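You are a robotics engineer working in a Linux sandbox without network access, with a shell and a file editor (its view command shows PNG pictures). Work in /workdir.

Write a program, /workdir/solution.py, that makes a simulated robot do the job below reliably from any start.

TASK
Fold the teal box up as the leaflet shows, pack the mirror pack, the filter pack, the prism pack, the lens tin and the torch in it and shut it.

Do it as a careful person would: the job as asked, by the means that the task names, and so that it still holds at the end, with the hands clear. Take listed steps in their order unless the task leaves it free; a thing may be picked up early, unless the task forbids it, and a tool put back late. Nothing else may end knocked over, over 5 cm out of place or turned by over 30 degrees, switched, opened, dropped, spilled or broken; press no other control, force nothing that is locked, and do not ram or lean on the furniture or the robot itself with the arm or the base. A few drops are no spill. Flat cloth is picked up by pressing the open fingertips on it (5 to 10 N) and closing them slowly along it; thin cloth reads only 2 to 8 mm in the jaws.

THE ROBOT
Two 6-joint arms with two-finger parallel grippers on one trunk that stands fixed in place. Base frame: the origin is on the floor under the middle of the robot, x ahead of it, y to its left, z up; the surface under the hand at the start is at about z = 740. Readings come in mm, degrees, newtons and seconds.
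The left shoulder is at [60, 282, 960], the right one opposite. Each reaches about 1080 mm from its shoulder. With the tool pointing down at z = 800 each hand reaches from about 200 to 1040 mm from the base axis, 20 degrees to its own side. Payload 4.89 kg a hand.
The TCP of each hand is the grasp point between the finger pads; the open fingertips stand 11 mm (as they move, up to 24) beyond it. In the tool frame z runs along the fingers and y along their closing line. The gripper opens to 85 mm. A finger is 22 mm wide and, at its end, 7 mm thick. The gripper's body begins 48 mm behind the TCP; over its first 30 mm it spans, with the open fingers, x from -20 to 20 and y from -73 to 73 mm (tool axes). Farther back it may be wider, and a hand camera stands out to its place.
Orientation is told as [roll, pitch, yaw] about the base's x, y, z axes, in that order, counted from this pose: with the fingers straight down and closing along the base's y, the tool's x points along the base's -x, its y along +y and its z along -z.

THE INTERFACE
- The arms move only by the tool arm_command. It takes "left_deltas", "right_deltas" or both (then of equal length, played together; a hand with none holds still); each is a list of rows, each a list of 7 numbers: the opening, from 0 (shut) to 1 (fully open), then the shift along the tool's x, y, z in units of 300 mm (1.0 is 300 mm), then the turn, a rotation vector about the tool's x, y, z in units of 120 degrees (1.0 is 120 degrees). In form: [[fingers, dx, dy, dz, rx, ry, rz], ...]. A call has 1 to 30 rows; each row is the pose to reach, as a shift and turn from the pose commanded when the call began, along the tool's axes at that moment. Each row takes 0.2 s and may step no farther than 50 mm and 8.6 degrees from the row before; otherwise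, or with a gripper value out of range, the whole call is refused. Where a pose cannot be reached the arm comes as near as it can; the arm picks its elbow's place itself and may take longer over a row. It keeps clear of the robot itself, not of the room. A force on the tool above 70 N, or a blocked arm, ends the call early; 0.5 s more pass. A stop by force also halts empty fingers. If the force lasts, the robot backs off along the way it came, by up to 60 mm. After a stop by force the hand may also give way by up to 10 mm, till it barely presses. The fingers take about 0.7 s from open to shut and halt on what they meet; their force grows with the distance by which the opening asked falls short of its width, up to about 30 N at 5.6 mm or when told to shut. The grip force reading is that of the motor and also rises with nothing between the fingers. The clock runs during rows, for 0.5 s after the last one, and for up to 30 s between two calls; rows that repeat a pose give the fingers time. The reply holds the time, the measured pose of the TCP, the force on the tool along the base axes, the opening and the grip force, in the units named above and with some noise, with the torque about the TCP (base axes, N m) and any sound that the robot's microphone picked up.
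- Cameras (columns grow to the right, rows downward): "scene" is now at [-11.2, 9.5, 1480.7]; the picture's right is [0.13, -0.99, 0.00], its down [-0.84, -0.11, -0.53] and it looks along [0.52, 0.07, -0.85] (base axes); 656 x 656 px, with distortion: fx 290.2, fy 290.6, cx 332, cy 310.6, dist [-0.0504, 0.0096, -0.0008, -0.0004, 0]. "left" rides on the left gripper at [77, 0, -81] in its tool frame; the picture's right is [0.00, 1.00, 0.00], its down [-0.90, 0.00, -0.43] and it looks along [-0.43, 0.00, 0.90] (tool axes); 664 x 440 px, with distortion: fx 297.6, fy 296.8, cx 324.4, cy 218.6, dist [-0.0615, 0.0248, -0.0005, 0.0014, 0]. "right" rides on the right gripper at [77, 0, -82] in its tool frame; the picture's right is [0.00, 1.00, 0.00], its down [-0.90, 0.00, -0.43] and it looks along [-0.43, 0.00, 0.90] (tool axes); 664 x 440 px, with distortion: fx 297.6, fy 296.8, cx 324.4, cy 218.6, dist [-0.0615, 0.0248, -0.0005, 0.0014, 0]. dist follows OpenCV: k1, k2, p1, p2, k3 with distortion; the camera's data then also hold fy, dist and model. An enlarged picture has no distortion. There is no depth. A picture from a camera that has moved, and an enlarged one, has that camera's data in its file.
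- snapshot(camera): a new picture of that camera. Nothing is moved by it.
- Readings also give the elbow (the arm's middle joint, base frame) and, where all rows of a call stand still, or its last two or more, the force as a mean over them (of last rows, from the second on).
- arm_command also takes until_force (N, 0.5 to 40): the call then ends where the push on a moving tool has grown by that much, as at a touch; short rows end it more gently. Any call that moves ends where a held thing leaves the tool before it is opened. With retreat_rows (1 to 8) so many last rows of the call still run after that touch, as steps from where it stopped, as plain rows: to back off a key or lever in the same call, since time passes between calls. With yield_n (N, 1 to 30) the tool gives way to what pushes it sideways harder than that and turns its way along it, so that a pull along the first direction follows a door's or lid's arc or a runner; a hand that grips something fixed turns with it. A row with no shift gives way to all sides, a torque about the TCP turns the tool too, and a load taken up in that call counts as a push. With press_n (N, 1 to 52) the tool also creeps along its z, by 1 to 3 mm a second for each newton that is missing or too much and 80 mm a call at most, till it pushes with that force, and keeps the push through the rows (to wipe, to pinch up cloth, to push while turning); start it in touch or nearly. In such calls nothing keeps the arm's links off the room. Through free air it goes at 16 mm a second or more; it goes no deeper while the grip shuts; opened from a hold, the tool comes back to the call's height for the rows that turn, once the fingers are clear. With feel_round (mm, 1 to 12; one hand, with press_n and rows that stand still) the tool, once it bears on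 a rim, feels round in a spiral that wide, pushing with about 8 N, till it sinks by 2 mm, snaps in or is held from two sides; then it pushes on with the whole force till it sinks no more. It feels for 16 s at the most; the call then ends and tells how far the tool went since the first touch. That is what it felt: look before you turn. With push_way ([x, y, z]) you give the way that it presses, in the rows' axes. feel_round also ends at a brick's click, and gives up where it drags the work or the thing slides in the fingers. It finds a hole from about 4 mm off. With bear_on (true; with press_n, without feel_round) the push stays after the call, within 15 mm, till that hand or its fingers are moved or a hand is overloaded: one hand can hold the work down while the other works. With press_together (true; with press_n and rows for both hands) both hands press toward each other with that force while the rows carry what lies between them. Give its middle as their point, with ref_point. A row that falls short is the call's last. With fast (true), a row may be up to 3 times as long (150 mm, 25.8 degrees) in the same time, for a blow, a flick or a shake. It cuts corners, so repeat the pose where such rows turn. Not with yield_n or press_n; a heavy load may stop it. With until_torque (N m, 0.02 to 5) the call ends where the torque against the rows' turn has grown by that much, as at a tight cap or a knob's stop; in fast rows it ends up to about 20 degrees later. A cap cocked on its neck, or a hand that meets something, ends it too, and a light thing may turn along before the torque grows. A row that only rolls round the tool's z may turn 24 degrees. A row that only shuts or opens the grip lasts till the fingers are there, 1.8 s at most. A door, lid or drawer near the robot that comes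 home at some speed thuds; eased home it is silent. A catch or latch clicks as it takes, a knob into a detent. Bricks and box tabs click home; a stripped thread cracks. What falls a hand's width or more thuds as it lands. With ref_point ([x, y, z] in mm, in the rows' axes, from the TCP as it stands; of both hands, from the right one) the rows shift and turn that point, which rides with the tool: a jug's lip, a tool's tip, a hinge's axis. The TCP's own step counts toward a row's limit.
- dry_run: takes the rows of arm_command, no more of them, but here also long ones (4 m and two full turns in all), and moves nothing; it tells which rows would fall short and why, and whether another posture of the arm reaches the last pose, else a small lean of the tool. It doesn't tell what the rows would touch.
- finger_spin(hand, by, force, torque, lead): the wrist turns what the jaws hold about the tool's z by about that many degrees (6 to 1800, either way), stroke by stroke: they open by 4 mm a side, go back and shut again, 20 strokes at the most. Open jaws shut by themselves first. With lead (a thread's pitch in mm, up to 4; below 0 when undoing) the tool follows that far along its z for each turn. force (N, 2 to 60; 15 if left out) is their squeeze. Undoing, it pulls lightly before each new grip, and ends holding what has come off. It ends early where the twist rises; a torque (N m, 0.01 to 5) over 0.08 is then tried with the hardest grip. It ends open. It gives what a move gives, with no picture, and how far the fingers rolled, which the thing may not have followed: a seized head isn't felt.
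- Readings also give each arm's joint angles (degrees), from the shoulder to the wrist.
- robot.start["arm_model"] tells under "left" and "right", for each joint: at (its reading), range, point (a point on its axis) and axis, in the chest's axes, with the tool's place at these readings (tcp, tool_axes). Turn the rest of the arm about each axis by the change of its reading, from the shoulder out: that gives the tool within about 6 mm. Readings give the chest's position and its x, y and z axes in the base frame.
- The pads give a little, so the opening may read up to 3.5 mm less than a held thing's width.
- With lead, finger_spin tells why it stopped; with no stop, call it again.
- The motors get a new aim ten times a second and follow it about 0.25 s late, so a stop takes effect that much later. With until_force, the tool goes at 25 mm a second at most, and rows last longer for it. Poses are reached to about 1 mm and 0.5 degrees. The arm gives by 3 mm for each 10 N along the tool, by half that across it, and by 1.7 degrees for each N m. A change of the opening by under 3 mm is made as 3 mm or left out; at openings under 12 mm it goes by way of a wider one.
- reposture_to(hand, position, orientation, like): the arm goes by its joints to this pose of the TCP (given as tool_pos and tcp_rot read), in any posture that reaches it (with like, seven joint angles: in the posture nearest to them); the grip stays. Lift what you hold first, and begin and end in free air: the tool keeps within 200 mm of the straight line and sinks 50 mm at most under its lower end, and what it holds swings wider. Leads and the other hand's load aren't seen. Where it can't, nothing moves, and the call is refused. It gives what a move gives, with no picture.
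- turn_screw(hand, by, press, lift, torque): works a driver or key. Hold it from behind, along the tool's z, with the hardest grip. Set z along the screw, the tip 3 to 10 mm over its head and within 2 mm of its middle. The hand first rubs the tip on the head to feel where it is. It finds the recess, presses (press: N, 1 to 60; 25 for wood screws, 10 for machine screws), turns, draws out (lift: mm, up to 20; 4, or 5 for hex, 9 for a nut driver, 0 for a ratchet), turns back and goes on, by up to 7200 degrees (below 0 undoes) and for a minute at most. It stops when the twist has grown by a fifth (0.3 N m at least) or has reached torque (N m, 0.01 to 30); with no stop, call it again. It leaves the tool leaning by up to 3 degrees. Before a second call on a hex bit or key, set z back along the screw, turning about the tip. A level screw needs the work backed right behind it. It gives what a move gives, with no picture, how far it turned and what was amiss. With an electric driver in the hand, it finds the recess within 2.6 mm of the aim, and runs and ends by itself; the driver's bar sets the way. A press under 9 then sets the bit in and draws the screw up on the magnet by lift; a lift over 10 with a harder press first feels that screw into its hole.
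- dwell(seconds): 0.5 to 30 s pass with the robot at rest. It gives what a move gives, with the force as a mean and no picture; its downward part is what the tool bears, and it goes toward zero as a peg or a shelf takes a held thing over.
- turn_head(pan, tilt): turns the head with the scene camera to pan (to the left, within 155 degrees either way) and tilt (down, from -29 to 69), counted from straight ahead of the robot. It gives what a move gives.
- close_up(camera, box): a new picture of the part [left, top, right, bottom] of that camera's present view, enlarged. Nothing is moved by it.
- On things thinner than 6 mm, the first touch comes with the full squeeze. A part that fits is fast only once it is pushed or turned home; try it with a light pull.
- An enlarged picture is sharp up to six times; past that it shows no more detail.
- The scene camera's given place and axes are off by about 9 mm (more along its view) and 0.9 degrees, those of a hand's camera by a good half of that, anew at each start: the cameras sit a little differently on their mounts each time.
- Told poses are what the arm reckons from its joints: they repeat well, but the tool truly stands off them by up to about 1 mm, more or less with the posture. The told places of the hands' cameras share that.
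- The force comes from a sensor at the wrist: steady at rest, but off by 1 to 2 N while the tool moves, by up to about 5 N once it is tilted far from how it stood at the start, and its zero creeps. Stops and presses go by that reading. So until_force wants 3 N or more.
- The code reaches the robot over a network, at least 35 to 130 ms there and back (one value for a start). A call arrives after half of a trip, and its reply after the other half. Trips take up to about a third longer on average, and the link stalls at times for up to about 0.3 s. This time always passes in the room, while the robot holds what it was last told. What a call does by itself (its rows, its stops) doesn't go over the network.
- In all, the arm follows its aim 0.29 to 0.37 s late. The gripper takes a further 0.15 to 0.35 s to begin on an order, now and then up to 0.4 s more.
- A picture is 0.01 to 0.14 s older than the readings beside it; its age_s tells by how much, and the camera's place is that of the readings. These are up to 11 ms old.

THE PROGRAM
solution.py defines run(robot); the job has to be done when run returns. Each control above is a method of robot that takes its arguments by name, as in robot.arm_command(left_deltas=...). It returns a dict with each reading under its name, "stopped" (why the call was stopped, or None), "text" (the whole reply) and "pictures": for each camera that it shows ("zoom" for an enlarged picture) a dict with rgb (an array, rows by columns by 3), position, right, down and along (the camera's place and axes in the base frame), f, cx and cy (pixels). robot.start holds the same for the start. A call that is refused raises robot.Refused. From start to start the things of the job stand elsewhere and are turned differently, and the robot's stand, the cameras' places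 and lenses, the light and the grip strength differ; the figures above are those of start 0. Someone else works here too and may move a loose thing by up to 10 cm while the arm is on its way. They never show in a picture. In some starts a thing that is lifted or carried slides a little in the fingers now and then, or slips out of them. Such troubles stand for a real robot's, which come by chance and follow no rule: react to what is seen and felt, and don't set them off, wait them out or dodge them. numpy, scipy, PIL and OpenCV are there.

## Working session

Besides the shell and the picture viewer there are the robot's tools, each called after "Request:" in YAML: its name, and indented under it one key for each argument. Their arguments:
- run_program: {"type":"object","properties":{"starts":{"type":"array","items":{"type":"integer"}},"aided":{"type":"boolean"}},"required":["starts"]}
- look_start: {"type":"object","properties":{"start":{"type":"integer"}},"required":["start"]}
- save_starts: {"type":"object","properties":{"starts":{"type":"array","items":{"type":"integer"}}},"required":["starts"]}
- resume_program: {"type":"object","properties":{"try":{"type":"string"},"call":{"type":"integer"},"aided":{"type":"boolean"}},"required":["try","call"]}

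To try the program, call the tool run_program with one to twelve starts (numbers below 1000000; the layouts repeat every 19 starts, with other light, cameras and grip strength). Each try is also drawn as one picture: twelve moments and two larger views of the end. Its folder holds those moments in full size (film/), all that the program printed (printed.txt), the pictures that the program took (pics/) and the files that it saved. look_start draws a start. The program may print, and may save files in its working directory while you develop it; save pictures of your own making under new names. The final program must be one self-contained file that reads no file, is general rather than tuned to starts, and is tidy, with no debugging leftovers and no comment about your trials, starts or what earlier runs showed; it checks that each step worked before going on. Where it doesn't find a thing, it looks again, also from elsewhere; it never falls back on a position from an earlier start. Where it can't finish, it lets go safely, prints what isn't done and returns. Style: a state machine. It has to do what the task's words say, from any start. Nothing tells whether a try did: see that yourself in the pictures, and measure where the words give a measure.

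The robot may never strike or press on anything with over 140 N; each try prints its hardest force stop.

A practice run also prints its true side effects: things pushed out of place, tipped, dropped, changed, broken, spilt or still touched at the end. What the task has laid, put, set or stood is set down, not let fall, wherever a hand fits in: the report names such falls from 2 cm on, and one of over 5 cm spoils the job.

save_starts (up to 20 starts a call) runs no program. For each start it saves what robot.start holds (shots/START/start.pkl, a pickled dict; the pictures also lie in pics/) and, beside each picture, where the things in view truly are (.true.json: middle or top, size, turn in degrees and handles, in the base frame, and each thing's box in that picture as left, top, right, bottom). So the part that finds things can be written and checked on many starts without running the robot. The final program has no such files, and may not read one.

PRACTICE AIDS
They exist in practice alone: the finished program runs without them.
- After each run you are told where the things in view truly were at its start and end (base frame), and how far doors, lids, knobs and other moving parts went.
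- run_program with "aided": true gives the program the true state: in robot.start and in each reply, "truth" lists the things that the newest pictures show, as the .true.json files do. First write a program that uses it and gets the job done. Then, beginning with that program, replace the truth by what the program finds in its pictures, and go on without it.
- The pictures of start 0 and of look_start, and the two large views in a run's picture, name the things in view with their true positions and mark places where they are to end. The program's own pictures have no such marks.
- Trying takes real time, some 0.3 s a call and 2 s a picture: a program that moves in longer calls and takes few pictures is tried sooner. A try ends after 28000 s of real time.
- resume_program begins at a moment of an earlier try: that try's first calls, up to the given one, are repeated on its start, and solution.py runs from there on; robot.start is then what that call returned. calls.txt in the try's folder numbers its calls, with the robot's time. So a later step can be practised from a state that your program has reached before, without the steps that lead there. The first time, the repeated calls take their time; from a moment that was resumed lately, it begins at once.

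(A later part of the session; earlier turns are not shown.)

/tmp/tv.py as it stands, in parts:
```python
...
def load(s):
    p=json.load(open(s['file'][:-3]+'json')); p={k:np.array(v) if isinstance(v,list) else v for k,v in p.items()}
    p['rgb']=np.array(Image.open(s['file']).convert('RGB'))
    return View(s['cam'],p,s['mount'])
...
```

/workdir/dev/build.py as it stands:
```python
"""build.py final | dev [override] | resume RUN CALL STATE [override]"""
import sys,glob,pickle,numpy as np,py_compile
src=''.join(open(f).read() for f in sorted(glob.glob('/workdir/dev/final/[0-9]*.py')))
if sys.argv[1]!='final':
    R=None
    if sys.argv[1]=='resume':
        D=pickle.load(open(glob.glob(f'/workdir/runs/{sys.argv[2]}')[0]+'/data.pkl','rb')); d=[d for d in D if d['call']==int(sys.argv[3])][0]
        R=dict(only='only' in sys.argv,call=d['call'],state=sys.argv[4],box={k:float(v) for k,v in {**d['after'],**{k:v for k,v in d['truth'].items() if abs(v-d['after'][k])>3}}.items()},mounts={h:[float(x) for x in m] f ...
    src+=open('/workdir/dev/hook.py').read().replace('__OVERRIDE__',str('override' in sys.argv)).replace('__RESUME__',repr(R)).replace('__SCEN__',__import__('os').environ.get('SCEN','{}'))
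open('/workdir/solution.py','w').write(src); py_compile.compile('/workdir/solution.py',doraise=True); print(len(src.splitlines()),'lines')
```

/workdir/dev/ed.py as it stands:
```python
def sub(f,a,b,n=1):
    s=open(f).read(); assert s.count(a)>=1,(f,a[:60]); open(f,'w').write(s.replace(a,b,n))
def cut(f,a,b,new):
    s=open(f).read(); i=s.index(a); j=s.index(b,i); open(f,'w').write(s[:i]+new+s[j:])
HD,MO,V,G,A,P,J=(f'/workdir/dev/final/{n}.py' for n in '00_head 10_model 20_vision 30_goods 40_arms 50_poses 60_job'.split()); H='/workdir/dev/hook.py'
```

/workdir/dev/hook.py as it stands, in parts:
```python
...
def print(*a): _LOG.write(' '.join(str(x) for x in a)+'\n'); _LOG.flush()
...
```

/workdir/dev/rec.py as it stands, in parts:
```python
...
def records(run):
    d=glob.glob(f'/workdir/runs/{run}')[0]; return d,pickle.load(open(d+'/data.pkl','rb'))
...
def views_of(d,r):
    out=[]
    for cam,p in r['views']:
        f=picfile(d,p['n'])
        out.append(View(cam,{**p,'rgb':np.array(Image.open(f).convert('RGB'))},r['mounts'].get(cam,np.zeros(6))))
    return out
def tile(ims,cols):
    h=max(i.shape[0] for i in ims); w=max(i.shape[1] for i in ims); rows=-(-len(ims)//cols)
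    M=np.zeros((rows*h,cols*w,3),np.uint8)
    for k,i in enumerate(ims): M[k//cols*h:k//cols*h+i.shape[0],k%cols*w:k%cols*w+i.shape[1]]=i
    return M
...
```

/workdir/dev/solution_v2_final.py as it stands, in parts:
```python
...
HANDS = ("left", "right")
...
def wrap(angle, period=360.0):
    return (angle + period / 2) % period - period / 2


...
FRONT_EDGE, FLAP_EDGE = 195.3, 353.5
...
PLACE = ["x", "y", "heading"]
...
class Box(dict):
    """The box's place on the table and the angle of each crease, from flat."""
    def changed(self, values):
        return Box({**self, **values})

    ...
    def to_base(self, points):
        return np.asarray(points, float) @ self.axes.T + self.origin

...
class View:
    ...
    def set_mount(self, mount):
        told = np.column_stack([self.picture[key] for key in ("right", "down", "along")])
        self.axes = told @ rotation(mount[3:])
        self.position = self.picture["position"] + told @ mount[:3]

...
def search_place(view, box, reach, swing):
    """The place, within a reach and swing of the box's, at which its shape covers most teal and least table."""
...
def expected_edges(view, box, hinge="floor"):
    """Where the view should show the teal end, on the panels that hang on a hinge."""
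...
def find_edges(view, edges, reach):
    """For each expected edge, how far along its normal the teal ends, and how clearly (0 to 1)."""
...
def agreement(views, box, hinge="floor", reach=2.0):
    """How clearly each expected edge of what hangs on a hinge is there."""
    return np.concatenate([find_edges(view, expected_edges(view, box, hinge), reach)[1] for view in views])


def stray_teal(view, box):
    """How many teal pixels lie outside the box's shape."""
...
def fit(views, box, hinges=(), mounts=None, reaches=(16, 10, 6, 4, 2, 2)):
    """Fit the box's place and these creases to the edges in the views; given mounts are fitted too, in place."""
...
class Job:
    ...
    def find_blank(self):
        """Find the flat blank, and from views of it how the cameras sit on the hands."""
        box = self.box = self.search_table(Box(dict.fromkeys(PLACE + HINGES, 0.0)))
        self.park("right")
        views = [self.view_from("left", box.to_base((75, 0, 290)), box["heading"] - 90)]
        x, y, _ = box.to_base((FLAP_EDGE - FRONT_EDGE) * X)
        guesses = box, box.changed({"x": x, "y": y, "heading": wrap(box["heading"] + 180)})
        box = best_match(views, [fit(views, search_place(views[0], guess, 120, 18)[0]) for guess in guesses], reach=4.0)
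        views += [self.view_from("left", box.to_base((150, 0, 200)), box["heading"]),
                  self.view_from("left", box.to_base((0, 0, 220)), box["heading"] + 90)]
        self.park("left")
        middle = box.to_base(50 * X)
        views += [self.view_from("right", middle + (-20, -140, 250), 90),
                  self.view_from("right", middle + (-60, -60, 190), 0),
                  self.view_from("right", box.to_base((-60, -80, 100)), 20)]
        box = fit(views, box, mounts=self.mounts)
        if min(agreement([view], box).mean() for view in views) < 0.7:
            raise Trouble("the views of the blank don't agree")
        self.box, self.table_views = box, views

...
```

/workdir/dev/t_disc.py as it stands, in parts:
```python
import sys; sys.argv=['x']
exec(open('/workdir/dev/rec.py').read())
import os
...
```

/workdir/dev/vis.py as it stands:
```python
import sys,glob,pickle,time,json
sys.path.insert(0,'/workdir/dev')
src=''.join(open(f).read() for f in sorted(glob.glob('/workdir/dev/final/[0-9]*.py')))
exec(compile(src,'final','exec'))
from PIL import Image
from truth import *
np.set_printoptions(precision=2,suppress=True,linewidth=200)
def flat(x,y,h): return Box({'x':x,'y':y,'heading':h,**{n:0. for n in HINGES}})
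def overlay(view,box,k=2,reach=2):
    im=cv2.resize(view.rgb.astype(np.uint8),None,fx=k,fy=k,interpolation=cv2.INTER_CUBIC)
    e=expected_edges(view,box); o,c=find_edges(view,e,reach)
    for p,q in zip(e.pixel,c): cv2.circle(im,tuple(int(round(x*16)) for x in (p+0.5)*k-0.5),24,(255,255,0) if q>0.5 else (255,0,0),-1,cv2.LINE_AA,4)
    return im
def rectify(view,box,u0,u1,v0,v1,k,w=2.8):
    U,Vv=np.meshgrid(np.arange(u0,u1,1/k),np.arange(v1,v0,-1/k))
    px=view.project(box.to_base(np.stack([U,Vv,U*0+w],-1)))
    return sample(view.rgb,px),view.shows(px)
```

View /tmp/m.png

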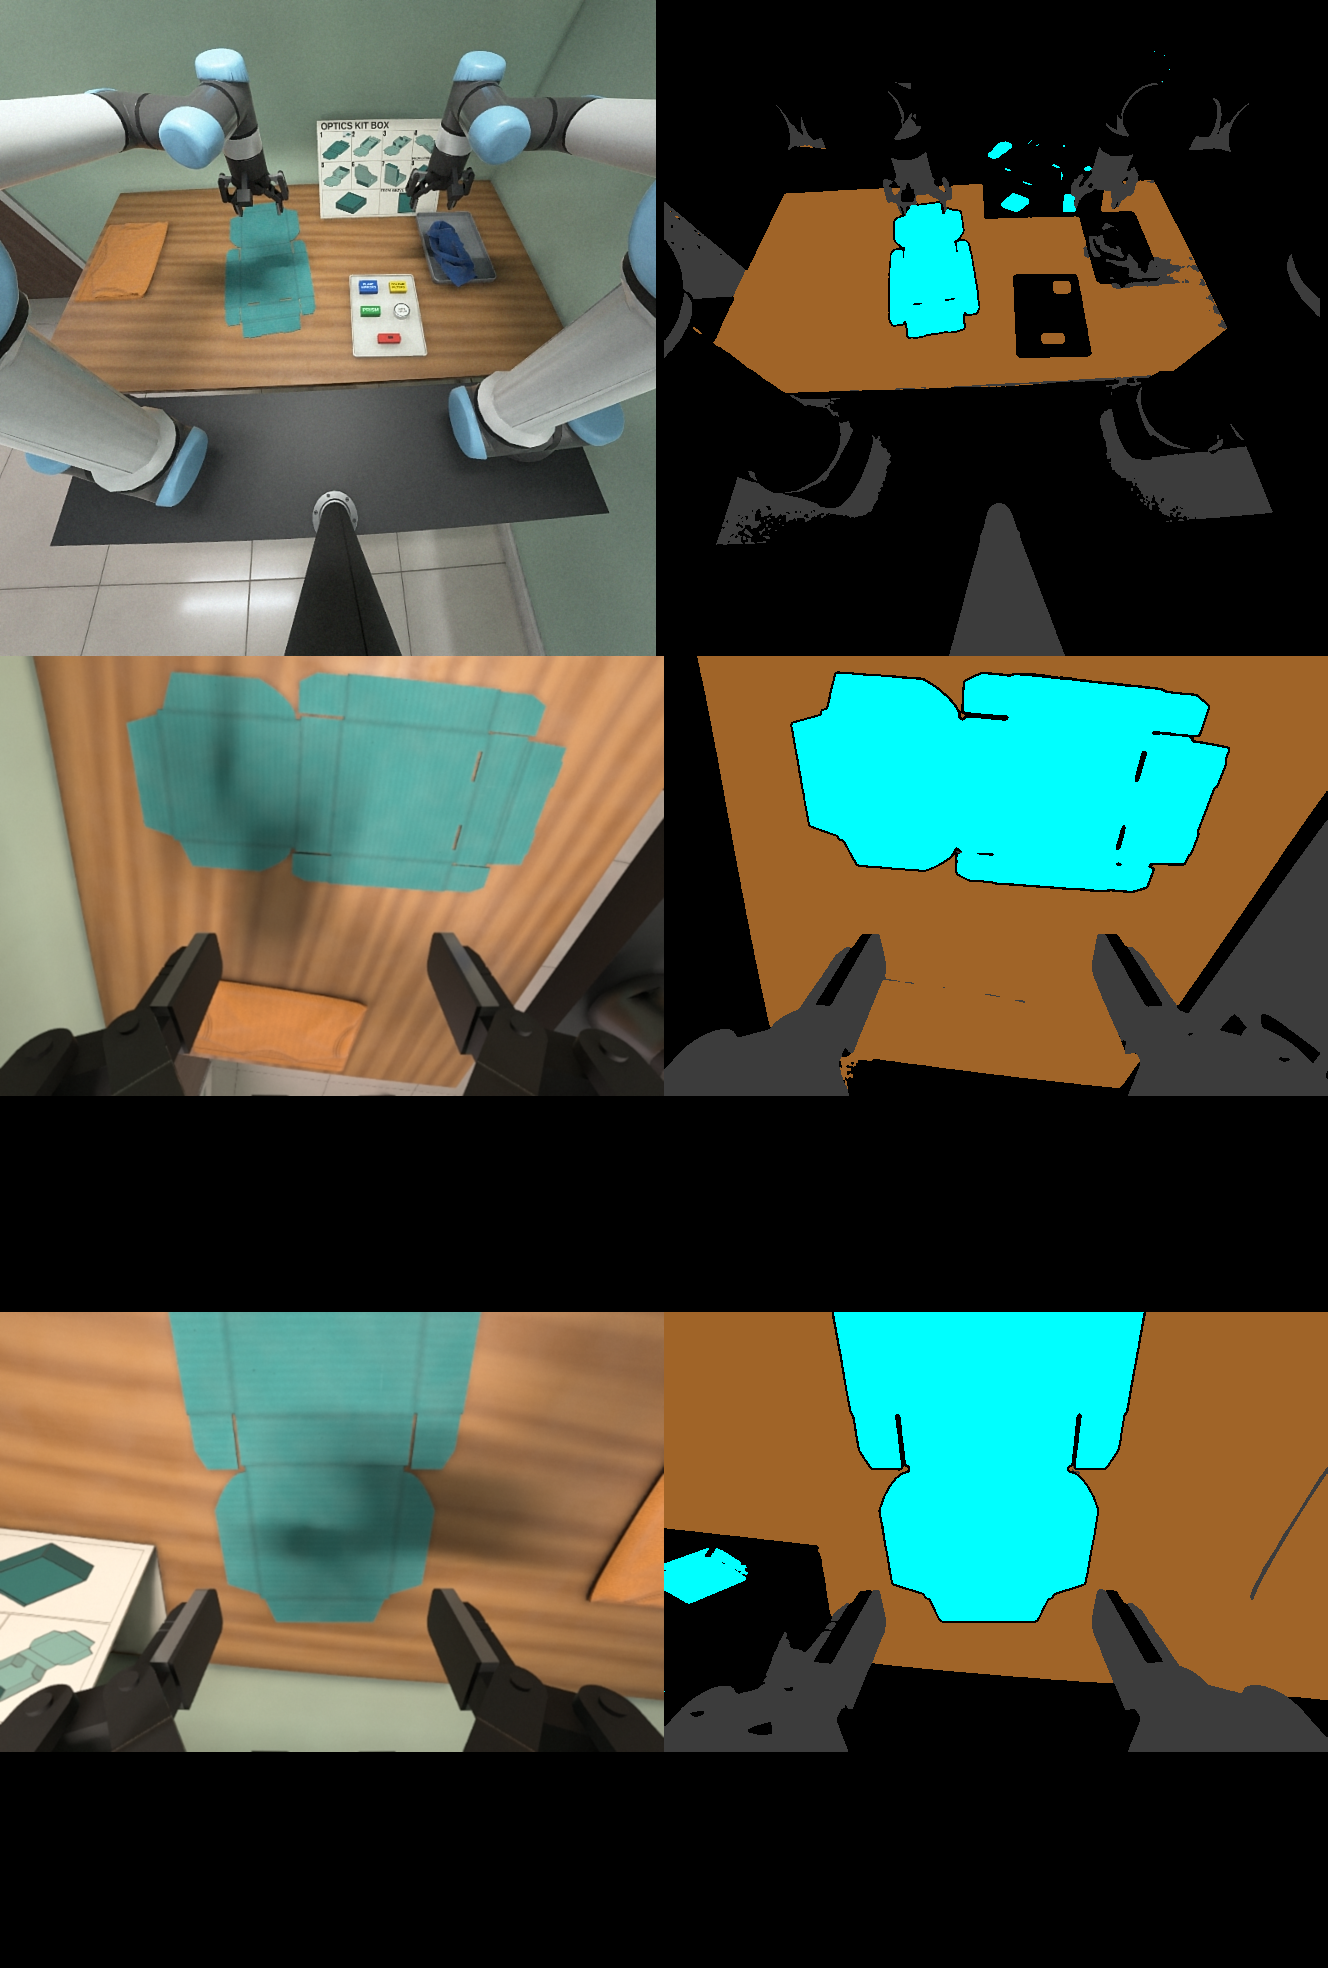

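```bash
cd /workdir && cat > /tmp/t1.py <<'E'
exec(open('/workdir/dev/rec.py').read())
d,D=records('073_start236')
for r in D[:2]:
    vs=views_of(d,r)
    for v in vs: v.set_mount(np.zeros(6))
    T=Box({**flat(0,0,0),**{k:r['truth'][k] for k in PLACE}})
    box,sc=search_place(vs[0],flat(520,200,0),400,180); print('scene',[round(box[k],1) for k in PLACE],sc,'truth',[T[k] for k in PLACE])
    x, y, _ = box.to_base((FLAP_EDGE - FRONT_EDGE) * X)
    guesses = box, box.changed({"x": x, "y": y, "heading": wrap(box["heading"] + 180)}), T
    views=[vs[1]]
    for g in guesses:
        b,s=search_place(views[0],g,120,18); f=fit(views,b)
        print([round(b[k],1) for k in PLACE],round(s,3),[round(f[k],1) for k in PLACE],'agree',agreement(views,f,reach=4.0).mean().round(2),agreement(views,f).mean().round(2),len(agreement(views,f)),'stray',stray_teal(views[0],f), (agreement(views, f, 'floor', 4.0) - 0.4).sum()- stray_teal(views[0], f)/100)
    for v in vs[1:]:
        f=fit([v],T); a=agreement([v],f); print(v.camera,[round(f[k],1) for k in PLACE],a.mean().round(2),len(a))
E
python3 /tmp/t1.py
```

```text
scene [np.float64(710.6), np.float64(214.1), np.float64(-168.0)] 0.8615509 truth [535.0, 177.0, 7.0]
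[np.float64(688.6), np.float64(206.1), np.float64(-168.0)] 0.788 [np.float64(690.2), np.float64(201.4), np.float64(-169.5)] agree 0.35 0.22 242 stray 1210 -24.840967587381606
[np.float64(533.9), np.float64(175.2), np.float64(7.5)] 0.925 [np.float64(532.4), np.float64(176.6), np.float64(7.2)] agree 0.97 0.76 238 stray 0 135.02778349705034
[np.float64(535.0), np.float64(175.0), np.float64(7.0)] 0.921 [np.float64(532.5), np.float64(176.6), np.float64(7.2)] agree 0.96 0.77 238 stray 0 134.44351668246085
left [np.float64(532.4), np.float64(176.6), np.float64(7.2)] 0.76 238
left [np.float64(528.8), np.float64(177.3), np.float64(7.1)] 0.76 144
left [np.float64(531.7), np.float64(178.0), np.float64(7.2)] 0.43 244
right [np.float64(541.7), np.float64(176.3), np.float64(6.8)] 0.79 225
right [np.float64(540.6), np.float64(175.5), np.float64(6.3)] 0.72 200
right [np.float64(535.6), np.float64(173.1), np.float64(6.7)] 0.53 165
scene [np.float64(715.3), np.float64(193.8), np.float64(-175.5)] 0.68423754 truth [535.0, 177.0, 7.0]
[np.float64(693.3), np.float64(185.8), np.float64(-177.0)] 0.802 [np.float64(692.0), np.float64(189.2), np.float64(-176.0)] agree 0.4 0.23 242 stray 2216 -22.304697122275833
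[np.float64(533.6), np.float64(175.3), np.float64(7.5)] 0.933 [np.float64(533.2), np.float64(176.9), np.float64(7.2)] agree 0.98 0.89 238 stray 0 137.38819811604913
[np.float64(535.0), np.float64(175.0), np.float64(7.0)] 0.922 [np.float64(533.2), np.float64(176.9), np.float64(7.2)] agree 0.98 0.89 238 stray 0 137.40357603877777
left [np.float64(533.2), np.float64(176.9), np.float64(7.2)] 0.89 238
left [np.float64(529.4), np.float64(177.4), np.float64(7.0)] 0.73 144
left [np.float64(531.7), np.float64(178.1), np.float64(7.1)] 0.46 246
right [np.float64(542.1), np.float64(176.2), np.float64(6.9)] 0.78 226
right [np.float64(540.2), np.float64(175.2), np.float64(6.4)] 0.73 197
right [np.float64(534.5), np.float64(174.9), np.float64(6.2)] 0.42 165
```

```bash
cd /workdir && cat > /tmp/t1.py <<'E'
exec(open('/workdir/dev/rec.py').read())
d,D=records('073_start236')
ims=[]
for i,r in enumerate(D):
    vs=views_of(d,r)[1:]
    for v in vs: v.set_mount(np.zeros(6))
    T=Box({**flat(0,0,0),**{k:r['truth'][k] for k in PLACE}})
    mounts={h:np.zeros(6) for h in HANDS}
    f=fit(vs,fit(vs[:1],T),mounts=mounts)
    print([round(float(f[k]),1) for k in PLACE],mounts)
    for v in vs:
        e=expected_edges(v,f); o,c=find_edges(v,e,2); o4,c4=find_edges(v,e,6)
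        print('  ',v.camera,len(c),c.mean().round(2),'seen',(c>0.2).mean().round(2),'off',o[c>0.3].mean().round(2),o[c>.3].std().round(2),'| r6',c4.mean().round(2),o4[c4>.3].mean().round(2),o4[c4>.3].std().round(2))
        if i==0: ims.append(overlay(v,f,k=1.3))
Image.fromarray(tile(ims,2)).save('/tmp/m.png')
E
python3 /tmp/t1.py
```

```text
[536.5, 176.1, 6.9] {'left': array([-1.35, -2.87, -5.37, -0.52, -0.22,  0.2 ]), 'right': array([ 2.01, -0.5 ,  4.07,  0.02,  0.1 , -0.06])}
   left 238 0.99 seen 1.0 off 0.01 0.31 | r6 0.99 0.01 0.31
   left 148 0.63 seen 0.67 off -0.36 0.88 | r6 0.95 -0.49 1.77
   left 246 0.96 seen 0.98 off 0.03 0.32 | r6 0.96 0.04 0.33
   right 224 0.93 seen 0.94 off -0.05 0.31 | r6 0.94 -0.12 0.63
   right 196 0.92 seen 0.92 off 0.04 0.28 | r6 0.92 0.04 0.28
   right 162 0.99 seen 0.99 off 0.09 0.43 | r6 0.99 0.09 0.43
[536.4, 176.1, 6.8] {'left': array([-1.3 , -3.01, -5.21, -0.51, -0.24,  0.25]), 'right': array([ 2.13, -0.65,  4.21, -0.01,  0.08,  0.02])}
   left 236 0.98 seen 1.0 off 0.04 0.32 | r6 0.99 0.04 0.32
   left 146 0.62 seen 0.67 off -0.48 0.94 | r6 0.94 -0.56 1.79
   left 247 0.96 seen 0.98 off 0.06 0.32 | r6 0.96 0.06 0.32
   right 225 0.93 seen 0.95 off -0.05 0.32 | r6 0.94 -0.08 0.45
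   right 195 0.93 seen 0.94 off 0.02 0.32 | r6 0.93 0.02 0.32
   right 161 0.98 seen 0.99 off 0.13 0.48 | r6 0.98 0.13 0.48
[536.7, 176.0, 6.8] {'left': array([-1.57, -2.98, -5.42, -0.51, -0.28,  0.33]), 'right': array([ 2.33, -0.52,  4.1 ,  0.01,  0.  ,  0.08])}
   left 238 0.99 seen 1.0 off 0.02 0.33 | r6 0.99 0.02 0.34
   left 146 0.57 seen 0.6 off -0.3 0.79 | r6 0.94 -0.59 1.89
   left 249 0.97 seen 0.99 off 0.02 0.35 | r6 0.97 0.02 0.35
   right 224 0.92 seen 0.94 off -0.1 0.32 | r6 0.94 -0.17 0.69
   right 195 0.94 seen 0.94 off 0.1 0.3 | r6 0.94 0.1 0.3
   right 162 0.98 seen 0.99 off 0.11 0.42 | r6 0.98 0.11 0.42
[536.8, 176.1, 6.8] {'left': array([-1.81, -3.4 , -5.37, -0.53, -0.28,  0.33]), 'right': array([ 2.21, -0.35,  4.02,  0.02,  0.01,  0.09])}
   left 236 0.99 seen 1.0 off -0.02 0.31 | r6 0.99 -0.01 0.33
   left 146 0.56 seen 0.59 off -0.29 0.82 | r6 0.94 -0.64 2.0
   left 249 0.96 seen 0.98 off 0.06 0.32 | r6 0.96 0.05 0.33
   right 223 0.94 seen 0.95 off -0.07 0.32 | r6 0.95 -0.12 0.61
   right 195 0.93 seen 0.93 off 0.06 0.3 | r6 0.93 0.06 0.3
   right 162 0.98 seen 0.98 off 0.09 0.42 | r6 0.98 0.09 0.42
```

View /tmp/m.png

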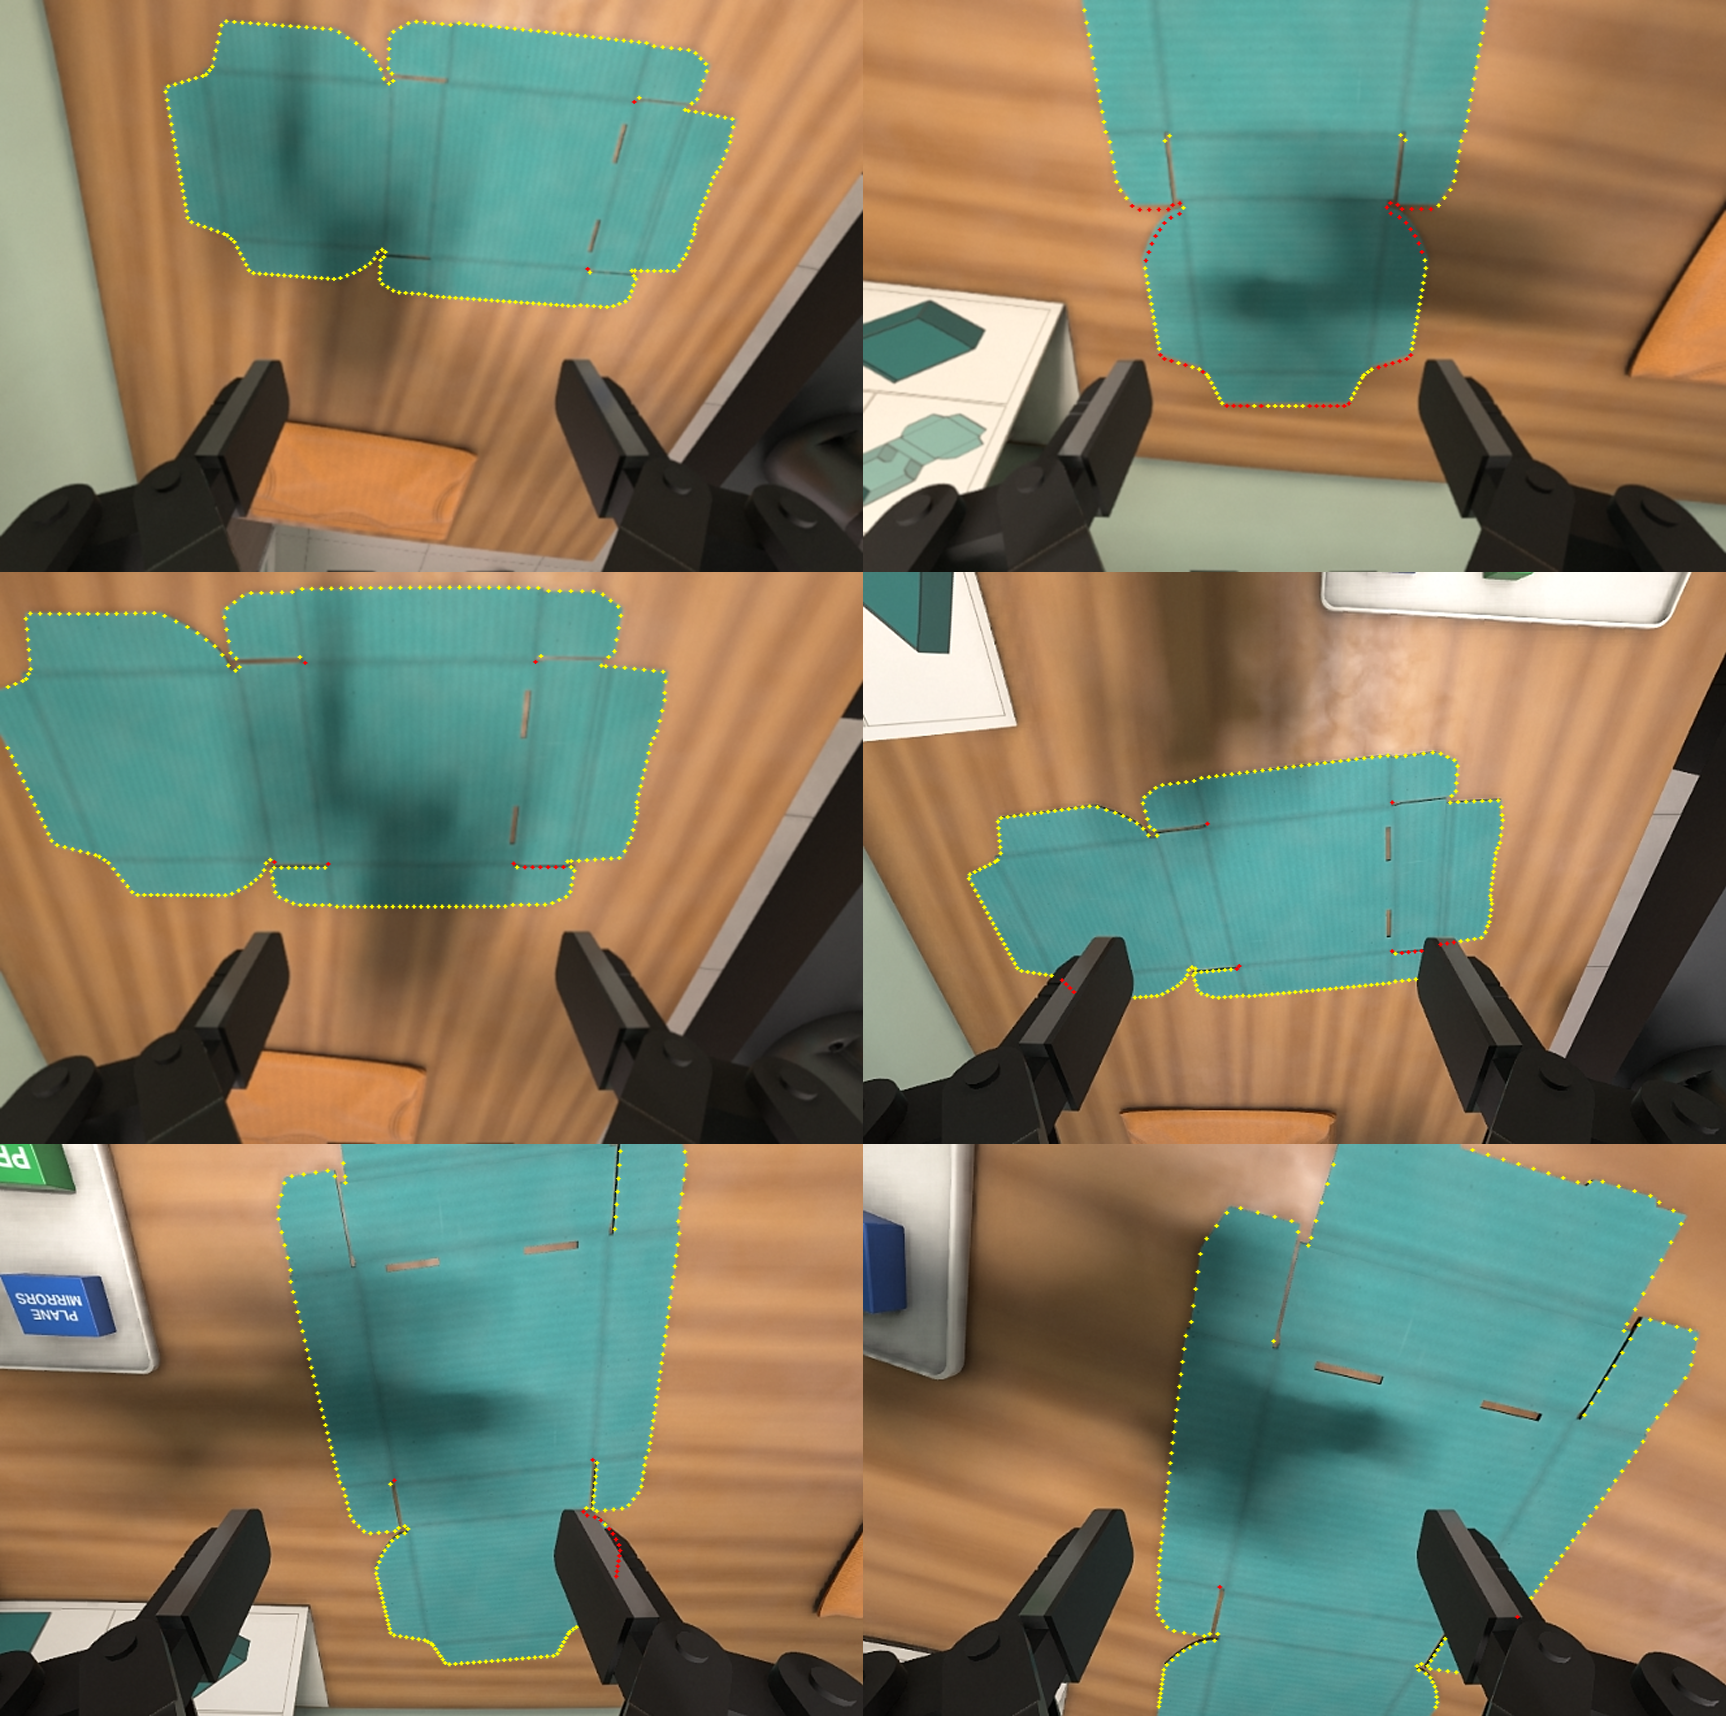

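```bash
cd /workdir && cat > /tmp/t1.py <<'E'
exec(open('/workdir/dev/rec.py').read())
d,D=records('073_start236')
def show(tag,vs,f,mounts):
    print(tag,[round(float(f[k]),1) for k in PLACE],{h:m for h,m in mounts.items()})
    s=''
    for v in vs:
        v.set_mount(mounts[v.camera])
        e=expected_edges(v,f); o4,c4=find_edges(v,e,6); g=c4>.3
        n=e.normal[g]/np.linalg.norm(e.normal[g],axis=1)[:,None]
        sh=np.linalg.lstsq(n,o4[g],rcond=None)[0]
        s+=f' | {v.camera[0]} {agreement([v],f).mean():.2f} {sh}'
    print('    ',s)
for i,r in enumerate(D[:2]):
    vs=views_of(d,r)[1:]
    for v in vs: print(v.camera,np.array(v.picture['position']),np.array(v.picture['down']),v.picture.get('age_s'))
    T=Box({**flat(0,0,0),**{k:r['truth'][k] for k in PLACE}})
    for tag,sel,reaches in (('all',vs,(16,10,6,4,2,2)),('wide',vs,(16,16,16,10,10,10)),('left',vs[:3],(16,10,6,4,2,2)),('right',vs[3:],(16,10,6,4,2,2))):
        for v in vs: v.set_mount(np.zeros(6))
        mounts={h:np.zeros(6) for h in HANDS}
        f=fit(sel,T,mounts=mounts,reaches=reaches); show(tag,vs,f,mounts)
E
python3 /tmp/t1.py; sed -n 1,40p runs/073_start236/log.txt | cut -c1-200; cat runs/073_start236/pics/008_left.json
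```

```text
left [ 653.   124.8 1135.7] [-0.18  0.89  0.43] 0.031
left [ 605.   187.2 1045.3] [0.9  0.11 0.43] 0.033
left [ 542.4  101.5 1065.3] [-0.11  0.9   0.43] 0.049
right [ 562.9  -34.6 1094.1] [0.   0.9  0.43] 0.048
right [ 446.8  123.3 1034.6] [0.9  0.   0.43] 0.018
right [412.   63.6 943.9] [0.85 0.31 0.43] 0.032
all [536.5, 176.1, 6.9] {'left': array([-1.35, -2.88, -5.37, -0.52, -0.22,  0.2 ]), 'right': array([ 2.01, -0.5 ,  4.07,  0.02,  0.1 , -0.06])}
      | l 0.99 [0.1  0.01] | l 0.62 [-0.16 -2.72] | l 0.96 [-0.02  0.02] | r 0.93 [-0.29 -0.13] | r 0.92 [ 0.03 -0.02] | r 0.99 [-0.02  0.17]
wide [535.3, 176.6, 7.1] {'left': array([-0.36, -2.46, -5.17, -0.59, -0.14,  0.01]), 'right': array([ 2.1 , -0.95,  3.93, -0.03,  0.22, -0.31])}
      | l 0.99 [ 0.18 -0.04] | l 0.94 [-0.18 -1.29] | l 0.96 [0.04 0.35] | r 0.93 [-0.35 -0.53] | r 0.92 [0.09 0.49] | r 0.98 [-0.03  0.53]
left [534.0, 177.8, 6.8] {'left': array([ 0.46, -0.92, -4.41, -0.49, -0.22,  0.3 ]), 'right': array([0., 0., 0., 0., 0., 0.])}
      | l 0.99 [ 0.09 -0.02] | l 0.99 [0.01 0.07] | l 0.96 [-0.17  0.01] | r 0.50 [-4.25 -0.46] | r 0.24 [-3.3   3.25] | r 0.45 [-4.35  2.5 ]
right [537.3, 176.7, 6.6] {'left': array([0., 0., 0., 0., 0., 0.]), 'right': array([ 3.63,  0.07,  4.1 ,  0.04, -0.13,  0.21])}
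      | l 0.60 [2.63 0.02] | l 0.31 [ 2.44 -4.56] | l 0.54 [2.32 0.67] | r 0.92 [-0.03 -0.11] | r 0.92 [-0.03 -0.06] | r 0.99 [-0.    0.05]
left [ 648.4  111.5 1133.3] [-0.08  0.9   0.44] 0.019
left [ 610.   185.5 1043.5] [0.9  0.11 0.43] 0.028
left [ 547.1  100.7 1063.6] [-0.11  0.89  0.43] 0.044
right [ 568.2  -35.3 1094.5] [0.   0.9  0.44] 0.02
right [ 451.1  122.7 1035.5] [0.9  0.   0.43] 0.022
right [416.3  63.1 945.4] [0.85 0.31 0.42] 0.023
all [536.4, 176.1, 6.8] {'left': array([-1.3 , -3.  , -5.22, -0.51, -0.24,  0.25]), 'right': array([ 2.13, -0.65,  4.21, -0.01,  0.08,  0.02])}
      | l 0.98 [0.13 0.04] | l 0.61 [-0.11 -2.76] | l 0.96 [-0.08 -0.  ] | r 0.93 [-0.25 -0.11] | r 0.93 [-0.05 -0.09] | r 0.98 [0.05 0.35]
wide [535.2, 176.5, 7.2] {'left': array([-0.31, -2.48, -4.98, -0.56, -0.13, -0.01]), 'right': array([ 1.96, -1.22,  4.12, -0.07,  0.25, -0.29])}
      | l 0.98 [ 0.16 -0.02] | l 0.95 [-0.14 -1.28] | l 0.96 [0.01 0.32] | r 0.93 [-0.31 -0.52] | r 0.93 [-0.02  0.38] | r 0.97 [0.03 0.7 ]
left [533.9, 177.8, 6.9] {'left': array([ 0.6 , -0.97, -4.24, -0.46, -0.2 ,  0.22]), 'right': array([0., 0., 0., 0., 0., 0.])}
      | l 0.99 [ 0.04 -0.  ] | l 0.98 [0.01 0.08] | l 0.96 [-0.11 -0.02] | r 0.45 [-4.16 -0.54] | r 0.20 [-3.47  3.04] | r 0.46 [-4.19  2.74]
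right [537.6, 176.9, 6.3] {'left': array([0., 0., 0., 0., 0., 0.]), 'right': array([ 4.41,  0.05,  4.25,  0.02, -0.27,  0.52])}
      | l 0.52 [2.89 0.03] | l 0.23 [ 3.02 -4.52] | l 0.49 [2.44 0.49] | r 0.93 [-0.02 -0.06] | r 0.93 [-0.04 -0.19] | r 0.98 [-0.03  0.23]
== find_blank  #0 0s
    #2 3s R 337.6,285.9,189.8 F -0.0,0.4,0.1 g85/0 |  @535,177
    #3 4s L 180.2,30.4,290.1 F 0.1,-0.0,-0.4 g85/0 |  @535,177
    #4 8s L 75.0,-0.8,290.3 F 0.2,0.5,-0.2 g85/0 |  @535,177
    #6 12s L 32.5,11.7,200.2 F 0.5,-0.2,0.3 g85/0 |  @535,177
    #8 14s L 33.0,11.9,220.2 F 0.3,0.0,0.1 g85/0 |  @535,177
    #9 17s L 181.7,-0.7,220.3 F 0.4,0.4,-0.3 g85/0 |  @535,177
    #11 21s L 180.7,-402.8,190.2 F 0.2,0.7,-0.5 g85/0 |  @535,177
    #12 23s R 337.4,286.1,249.8 F -0.2,-0.2,0.2 g85/0 |  @535,177
    #13 26s R 181.8,137.0,249.3 F 0.3,-0.2,0.2 g85/0 |  @535,177
    #15 29s R 203.6,49.7,189.6 F -0.0,-0.1,0.5 g85/0 |  @535,177
    #17 31s R 248.3,74.3,99.3 F -0.3,-0.0,0.3 g85/0 |  @535,177
  FIND_BLANK #18 31s cpu1.2 x=710.6(+175.6) y=214.1(+37.1) heading=-168.0(-175.0) agree 2.8,0.8,3.2,5.0,3.9,5.0   
  mounts {'left': '-1.4,-2.9,-5.4,-0.5,-0.2,0.2', 'right': '2.0,-0.5,4.1,0.0,0.1,-0.1'}
find_blank: the views of the blank don't agree
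    #19 33s L 181.0,-402.5,234.8 F -0.3,0.2,-0.4 g85/0 |  @535,177
    #20 35s R 248.8,74.6,144.4 F -0.2,0.0,0.0 g85/0 |  @535,177
== find_blank  #20 35s
    #22 37s R 301.6,327.0,189.7 F -0.3,-0.5,-0.1 g85/0 |  @535,177
    #23 39s L 235.1,-396.0,290.2 F 0.3,0.7,-0.1 g85/0 |  @535,177
    #24 43s L 73.6,0.0,288.3 F -0.0,-0.2,0.2 g85/0 |  @535,177
    #26 47s L 29.0,-3.6,198.3 F 0.6,0.2,0.3 g85/0 |  @535,177
    #28 48s L 29.3,-3.4,218.3 F -0.6,0.3,-0.7 g85/0 |  @535,177
    #29 52s L 178.5,2.7,218.6 F -1.0,0.9,-0.3 g85/0 |  @535,177
    #31 56s L 234.7,-396.3,190.5 F 0.5,0.4,0.1 g85/0 |  @535,177
    #32 57s R 301.7,327.3,249.9 F -0.3,0.1,0.4 g85/0 |  @535,177
    #33 60s R 160.5,139.0,250.0 F 0.0,0.3,0.6 g85/0 |  @535,177
    #35 64s R 194.1,55.9,190.5 F -0.2,0.1,0.3 g85/0 |  @535,177
    #37 66s R 236.4,85.7,100.1 F -0.3,-0.3,1.0 g85/0 |  @535,177
  FIND_BLANK #38 66s cpu0.9 x=715.3(+180.3) y=193.8(+16.8) heading=-175.5(-182.5) agree 10.3,8.0,8.8,11.7,9.8,2.3   
  mounts {'left': '-1.3,-3.0,-5.2,-0.5,-0.2,0.3', 'right': '2.1,-0.6,4.2,-0.0,0.1,0.0'}
find_blank: the views of the blank don't agree
    #39 68s L 235.0,-396.3,234.8 F 0.4,0.1,-0.6 g85/0 |  @535,177
    #40 69s R 236.6,85.7,145.1 F -0.5,0.4,-0.1 g85/0 |  @535,177
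== find_blank  #40 69s
    #42 72s R 308.4,320.8,189.7 F -0.3,-0.1,0.0 g85/0 |  @535,177
    #43 73s L 227.5,-397.8,290.7 F -0.1,0.5,-0.6 g85/0 |  @535,177
    #44 77s L 73.6,-0.1,290.3 F 0.1,-0.0,-0.3 g85/0 |  @535,177
    #46 81s L 28.9,-0.3,200.4 F 0.0,0.3,0.6 g85/0 |  @535,177
    #48 83s L 28.9,-0.3,220.6 F 0.1,0.5,-0.5 g85/0 |  @535,177
{"position": [605.0, 187.2, 1045.3], "right": [-0.1234, 0.9923, -0.0011], "down": [0.8972, 0.1121, 0.4272], "along": [0.4241, 0.0518, -0.9042], "f": 297.6, "cx": 324.4, "cy": 218.6, "fy": 296.8, "dist": [-0.0615, 0.0248, -0.0005, 0.0014, 0], "model": "radial", "age_s": 0.033}
```

```bash
cd /workdir && cat > dev/t_calib.py <<'E'
exec(open('/workdir/dev/rec.py').read())
import multiprocessing as mp, os
VAR={'now':(16,10,6,4,2,2),'w6':(16,10,6,6,6),'w10':(16,10,10,10,10),'w16':(16,16,16,16)}
def one(d):
    try:
        D=pickle.load(open(d+'/data.pkl','rb'))
        r=[r for r in D if r['kind']=='find_blank'][-1]
        vs=[v for v in views_of(d,r) if v.camera!='scene']
        if len(vs)!=6 or 'x' not in r['truth']: return None
        T=Box({**flat(0,0,0),**{k:r['truth'][k] for k in PLACE}})
        later=[(q,[v for v in views_of(d,q) if v.camera!='scene'][-2:]) for q in D if q['kind']=='inspect' and q['truth'].get('left side',0)>70 and q['truth'].get('right side',0)>70][:9:2]
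        later=[(q,w) for q,w in later if len(w)==2]
        out={}
        for tag,reaches in VAR.items():
            for v in vs: v.set_mount(np.zeros(6))
            m={h:np.zeros(6) for h in HANDS}
            f=fit(vs,fit(vs[:1],T),mounts=m,reaches=reaches)
            a2=min(agreement([v],f).mean() for v in vs); a4=min(agreement([v],f,reach=4.).mean() for v in vs)
            errs=[]
            for q,w in later:
                for v in w: v.set_mount(m[v.camera])
                b=fit(w,Box(q['after']),list(q['expected']),reaches=(6,4,2,2))
                errs.append([b[k]-q['truth'][k] for k in PLACE]+[agreement(w,b).mean()])
            out[tag]=dict(e=[f[k]-T[k] for k in PLACE],a2=a2,a4=a4,later=errs,m=m)
        return os.path.basename(d),out
    except Exception as e: return None
if __name__=='__main__':
    ds=[os.path.dirname(f) for f in sorted(glob.glob('/workdir/runs/0[4-7]*/data.pkl')) if int(os.path.basename(os.path.dirname(f))[:3])>=44]
    with mp.Pool(2) as p: R=[r for r in p.map(one,ds) if r]
    pickle.dump(R,open('/tmp/calib.pkl','wb'))
    print(len(R),'runs')
    for tag in VAR:
        e=np.array([o[tag]['e'] for _,o in R]); L=np.array([x for _,o in R for x in o[tag]['later']])
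        L=L[np.abs(L[:,:2]).max(1)<6]
        a2=np.array([o[tag]['a2'] for _,o in R]); a4=np.array([o[tag]['a4'] for _,o in R])
        print(tag,'blank mean',e.mean(0),'sd',e.std(0),'max',np.abs(e).max(0),'| later',len(L),L.mean(0),L.std(0),np.abs(L).max(0),'| a2',np.sort(a2)[:5],'a4',np.sort(a4)[:5])
E
export OMP_NUM_THREADS=1; time python3 dev/t_calib.py
```

```text
82 runs
now blank mean [-0.42 -0.14 -0.02] sd [0.84 0.79 0.41] max [2.69 1.83 0.83] | later 405 [-0.43  0.    0.02  0.9 ] [0.78 0.83 0.36 0.04] [2.64 3.22 1.   0.98] | a2 [0.56 0.71 0.73 0.76 0.77] a4 [0.85 0.86 0.86 0.86 0.86]
w6 blank mean [-0.43 -0.1  -0.02] sd [0.79 0.75 0.42] max [2.63 1.73 0.82] | later 405 [-0.42  0.01  0.02  0.9 ] [0.78 0.83 0.37 0.04] [2.62 3.2  1.05 0.97] | a2 [0.8  0.8  0.84 0.85 0.85] a4 [0.85 0.86 0.86 0.87 0.88]
w10 blank mean [-0.43 -0.09 -0.02] sd [0.78 0.75 0.42] max [2.61 1.73 0.82] | later 405 [-0.42  0.01  0.02  0.9 ] [0.77 0.83 0.37 0.04] [2.62 3.22 1.05 0.97] | a2 [0.81 0.84 0.84 0.85 0.85] a4 [0.85 0.86 0.86 0.87 0.88]
w16 blank mean [-0.43 -0.08 -0.02] sd [0.78 0.74 0.42] max [2.6  1.74 0.82] | later 405 [-0.42  0.01  0.02  0.9 ] [0.77 0.83 0.37 0.04] [2.61 3.21 1.05 0.97] | a2 [0.84 0.85 0.85 0.85 0.85] a4 [0.85 0.86 0.86 0.87 0.88]
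real	2m19.954s
user	3m59.151s
sys	0m9.164s
```

```bash
cd /workdir && python3 - <<'E'
exec(open('dev/ed.py').read())
sub(J,'''        box = fit(views, box, mounts=self.mounts)
        if min(agreement([view], box).mean() for view in views) < 0.7:''','''        box = fit(views, box, mounts=self.mounts, reaches=(16, 16, 12, 12))
        if min(agreement([view], box, reach=4.0).mean() for view in views) < 0.7:''')
E
python3 dev/build.py dev
```

```text
1667 lines
```

Request:
run_program:
  starts: [236]
  aided: true

```text
start 236: the program ran to its end; ended at 1189 s after 521 calls; force stops 0; side effects: none; picture: runs/074_start236/film.png
truly, at the start (base frame, mm): teal box middle [535.0, 177.0, 741.0], turned -83.0 degrees; mirror pack middle [479.0, -131.0, 753.0], turned -92.0 degrees; teal box inside top [537.0, 177.0, 743.0], turned -83.0 degrees; filter pack middle [476.0, -221.0, 752.0], turned -92.0 degrees; prism pack middle [394.0, -128.0, 755.0], turned -92.0 degrees; lens tin middle [391.0, -218.0, 753.0], turned -92.0 degrees; torch middle [308.0, -169.0, 753.0], turned -92.0 degrees; blue cloth middle [611.0, -409.0, 766.0], its own corners [[733.0, -405.0, 745.0], [625.0, -445.0, 745.0], [490.0, -435.0, 764.0], [623.0, -415.0, 792.0]], 20% lying open; teal box right side middle [548.0, 67.0, 741.0], turned to 0.0 degrees (shut 90.0, open 0.0); teal box back wall middle [650.0, 191.0, 741.0], turned to -0.0 degrees (shut 90.0, open 0.0); teal box front wall middle [420.0, 163.0, 741.0], turned to -0.0 degrees (shut 90.0, open 0.0); teal box right back ear middle [663.0, 81.0, 741.0], turned to 0.0 degrees (shut 90.0, open 0.0); teal box left side middle [522.0, 287.0, 741.0], turned to 0.0 degrees (shut 90.0, open 0.0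); teal box right front ear middle [432.0, 53.0, 741.0], turned to -0.0 degrees (shut 90.0, open 0.0); teal box wall top middle [393.0, 160.0, 741.0], turned to -0.0 degrees (shut 90.0, open 0.0); grey tray middle [635.0, -435.0, 752.0], turned 180.0 degrees
truly, at the end (base frame, mm): teal box middle [444.0, 293.0, 741.0], turned -89.0 degrees; teal box inside top [445.0, 293.0, 743.0], turned -89.0 degrees; cream goods tray middle [393.0, -173.0, 746.0], turned -92.0 degrees; teal box left lid wing middle [444.0, 376.0, 770.0], turned to 87.8 degrees (shut 90.0, open 0.0); teal box left side middle [441.0, 380.0, 766.0], turned to 89.7 degrees (shut 90.0, open 0.0); orange t-shirt middle [645.0, 655.0, 746.0], its own corners (two of the hem, then the upper outer ends) [[811.0, 779.0, 742.0], [479.0, 779.0, 742.0], [576.0, 676.0, 745.0], [714.0, 671.0, 745.0]], the middle of its top edge [645.0, 755.0, 746.0], 49% lying open; teal box lid middle [449.0, 293.0, 789.0], turned to 90.6 degrees (shut 90.0, open 0.0); teal box right side middle [446.0, 206.0, 766.0], turned to 89.6 degrees (shut 90.0, open 0.0); teal box right lid wing middle [448.0, 210.0, 770.0], turned to 87.8 degrees (shut 90.0, open 0.0); teal box wall top middle [355.0, 291.0, 790.0], turned to 89.8 degrees (shut 90.0, open 0.0); teal box back wall middle [535.0, 295.0, 766.0], turned to 89.6 degrees (shut 90.0, open 0.0); teal box lid flap middle [362.0, 291.0, 769.0], turned to 89.5 degrees (shut 90.0, open 0.0); teal box inner wall middle [359.0, 291.0, 766.0], turned to 89.4 degrees (shut 90.0, open 0.0); teal box front wall middle [352.0, 291.0, 766.0], turned to 89.4 degrees (shut 90.0, open 0.0); blue cloth middle [611.0, -409.0, 766.0], its own corners [[733.0, -405.0, 745.0], [625.0,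 -445.0, 745.0], [490.0, -435.0, 764.0], [623.0, -415.0, 792.0]], 20% lying open
truly, parts that move: teal box right side turns from 90 (shut) to 0 (open) degrees: 0 at the start, 0 to 146.3 on the way, 89.6 at the end; teal box back wall turns from 90 (shut) to 0 (open) degrees: -0 at the start, -0 to 90.5 on the way, 89.6 at the end; teal box front wall turns from 90 (shut) to 0 (open) degrees: -0 at the start, -0 to 90.8 on the way, 89.4 at the end; teal box right back ear turns from 90 (shut) to 0 (open) degrees: 0 at the start, -27.9 to 145.4 on the way, 90 at the end; teal box left side turns from 90 (shut) to 0 (open) degrees: 0 at the start, 0 to 146.7 on the way, 89.7 at the end; teal box right front ear turns from 90 (shut) to 0 (open) degrees: -0 at the start, -27.9 to 132.7 on the way, 89.6 at the end; teal box wall top turns from 90 (shut) to 0 (open) degrees: -0 at the start, -0 to 97.8 on the way, 89.8 at the end; teal box inner wall turns from 90 (shut) to 0 (open) degrees: 0 at the start, 0 to 109.2 on the way, 89.4 at the end
 The box is packed and shut.
```

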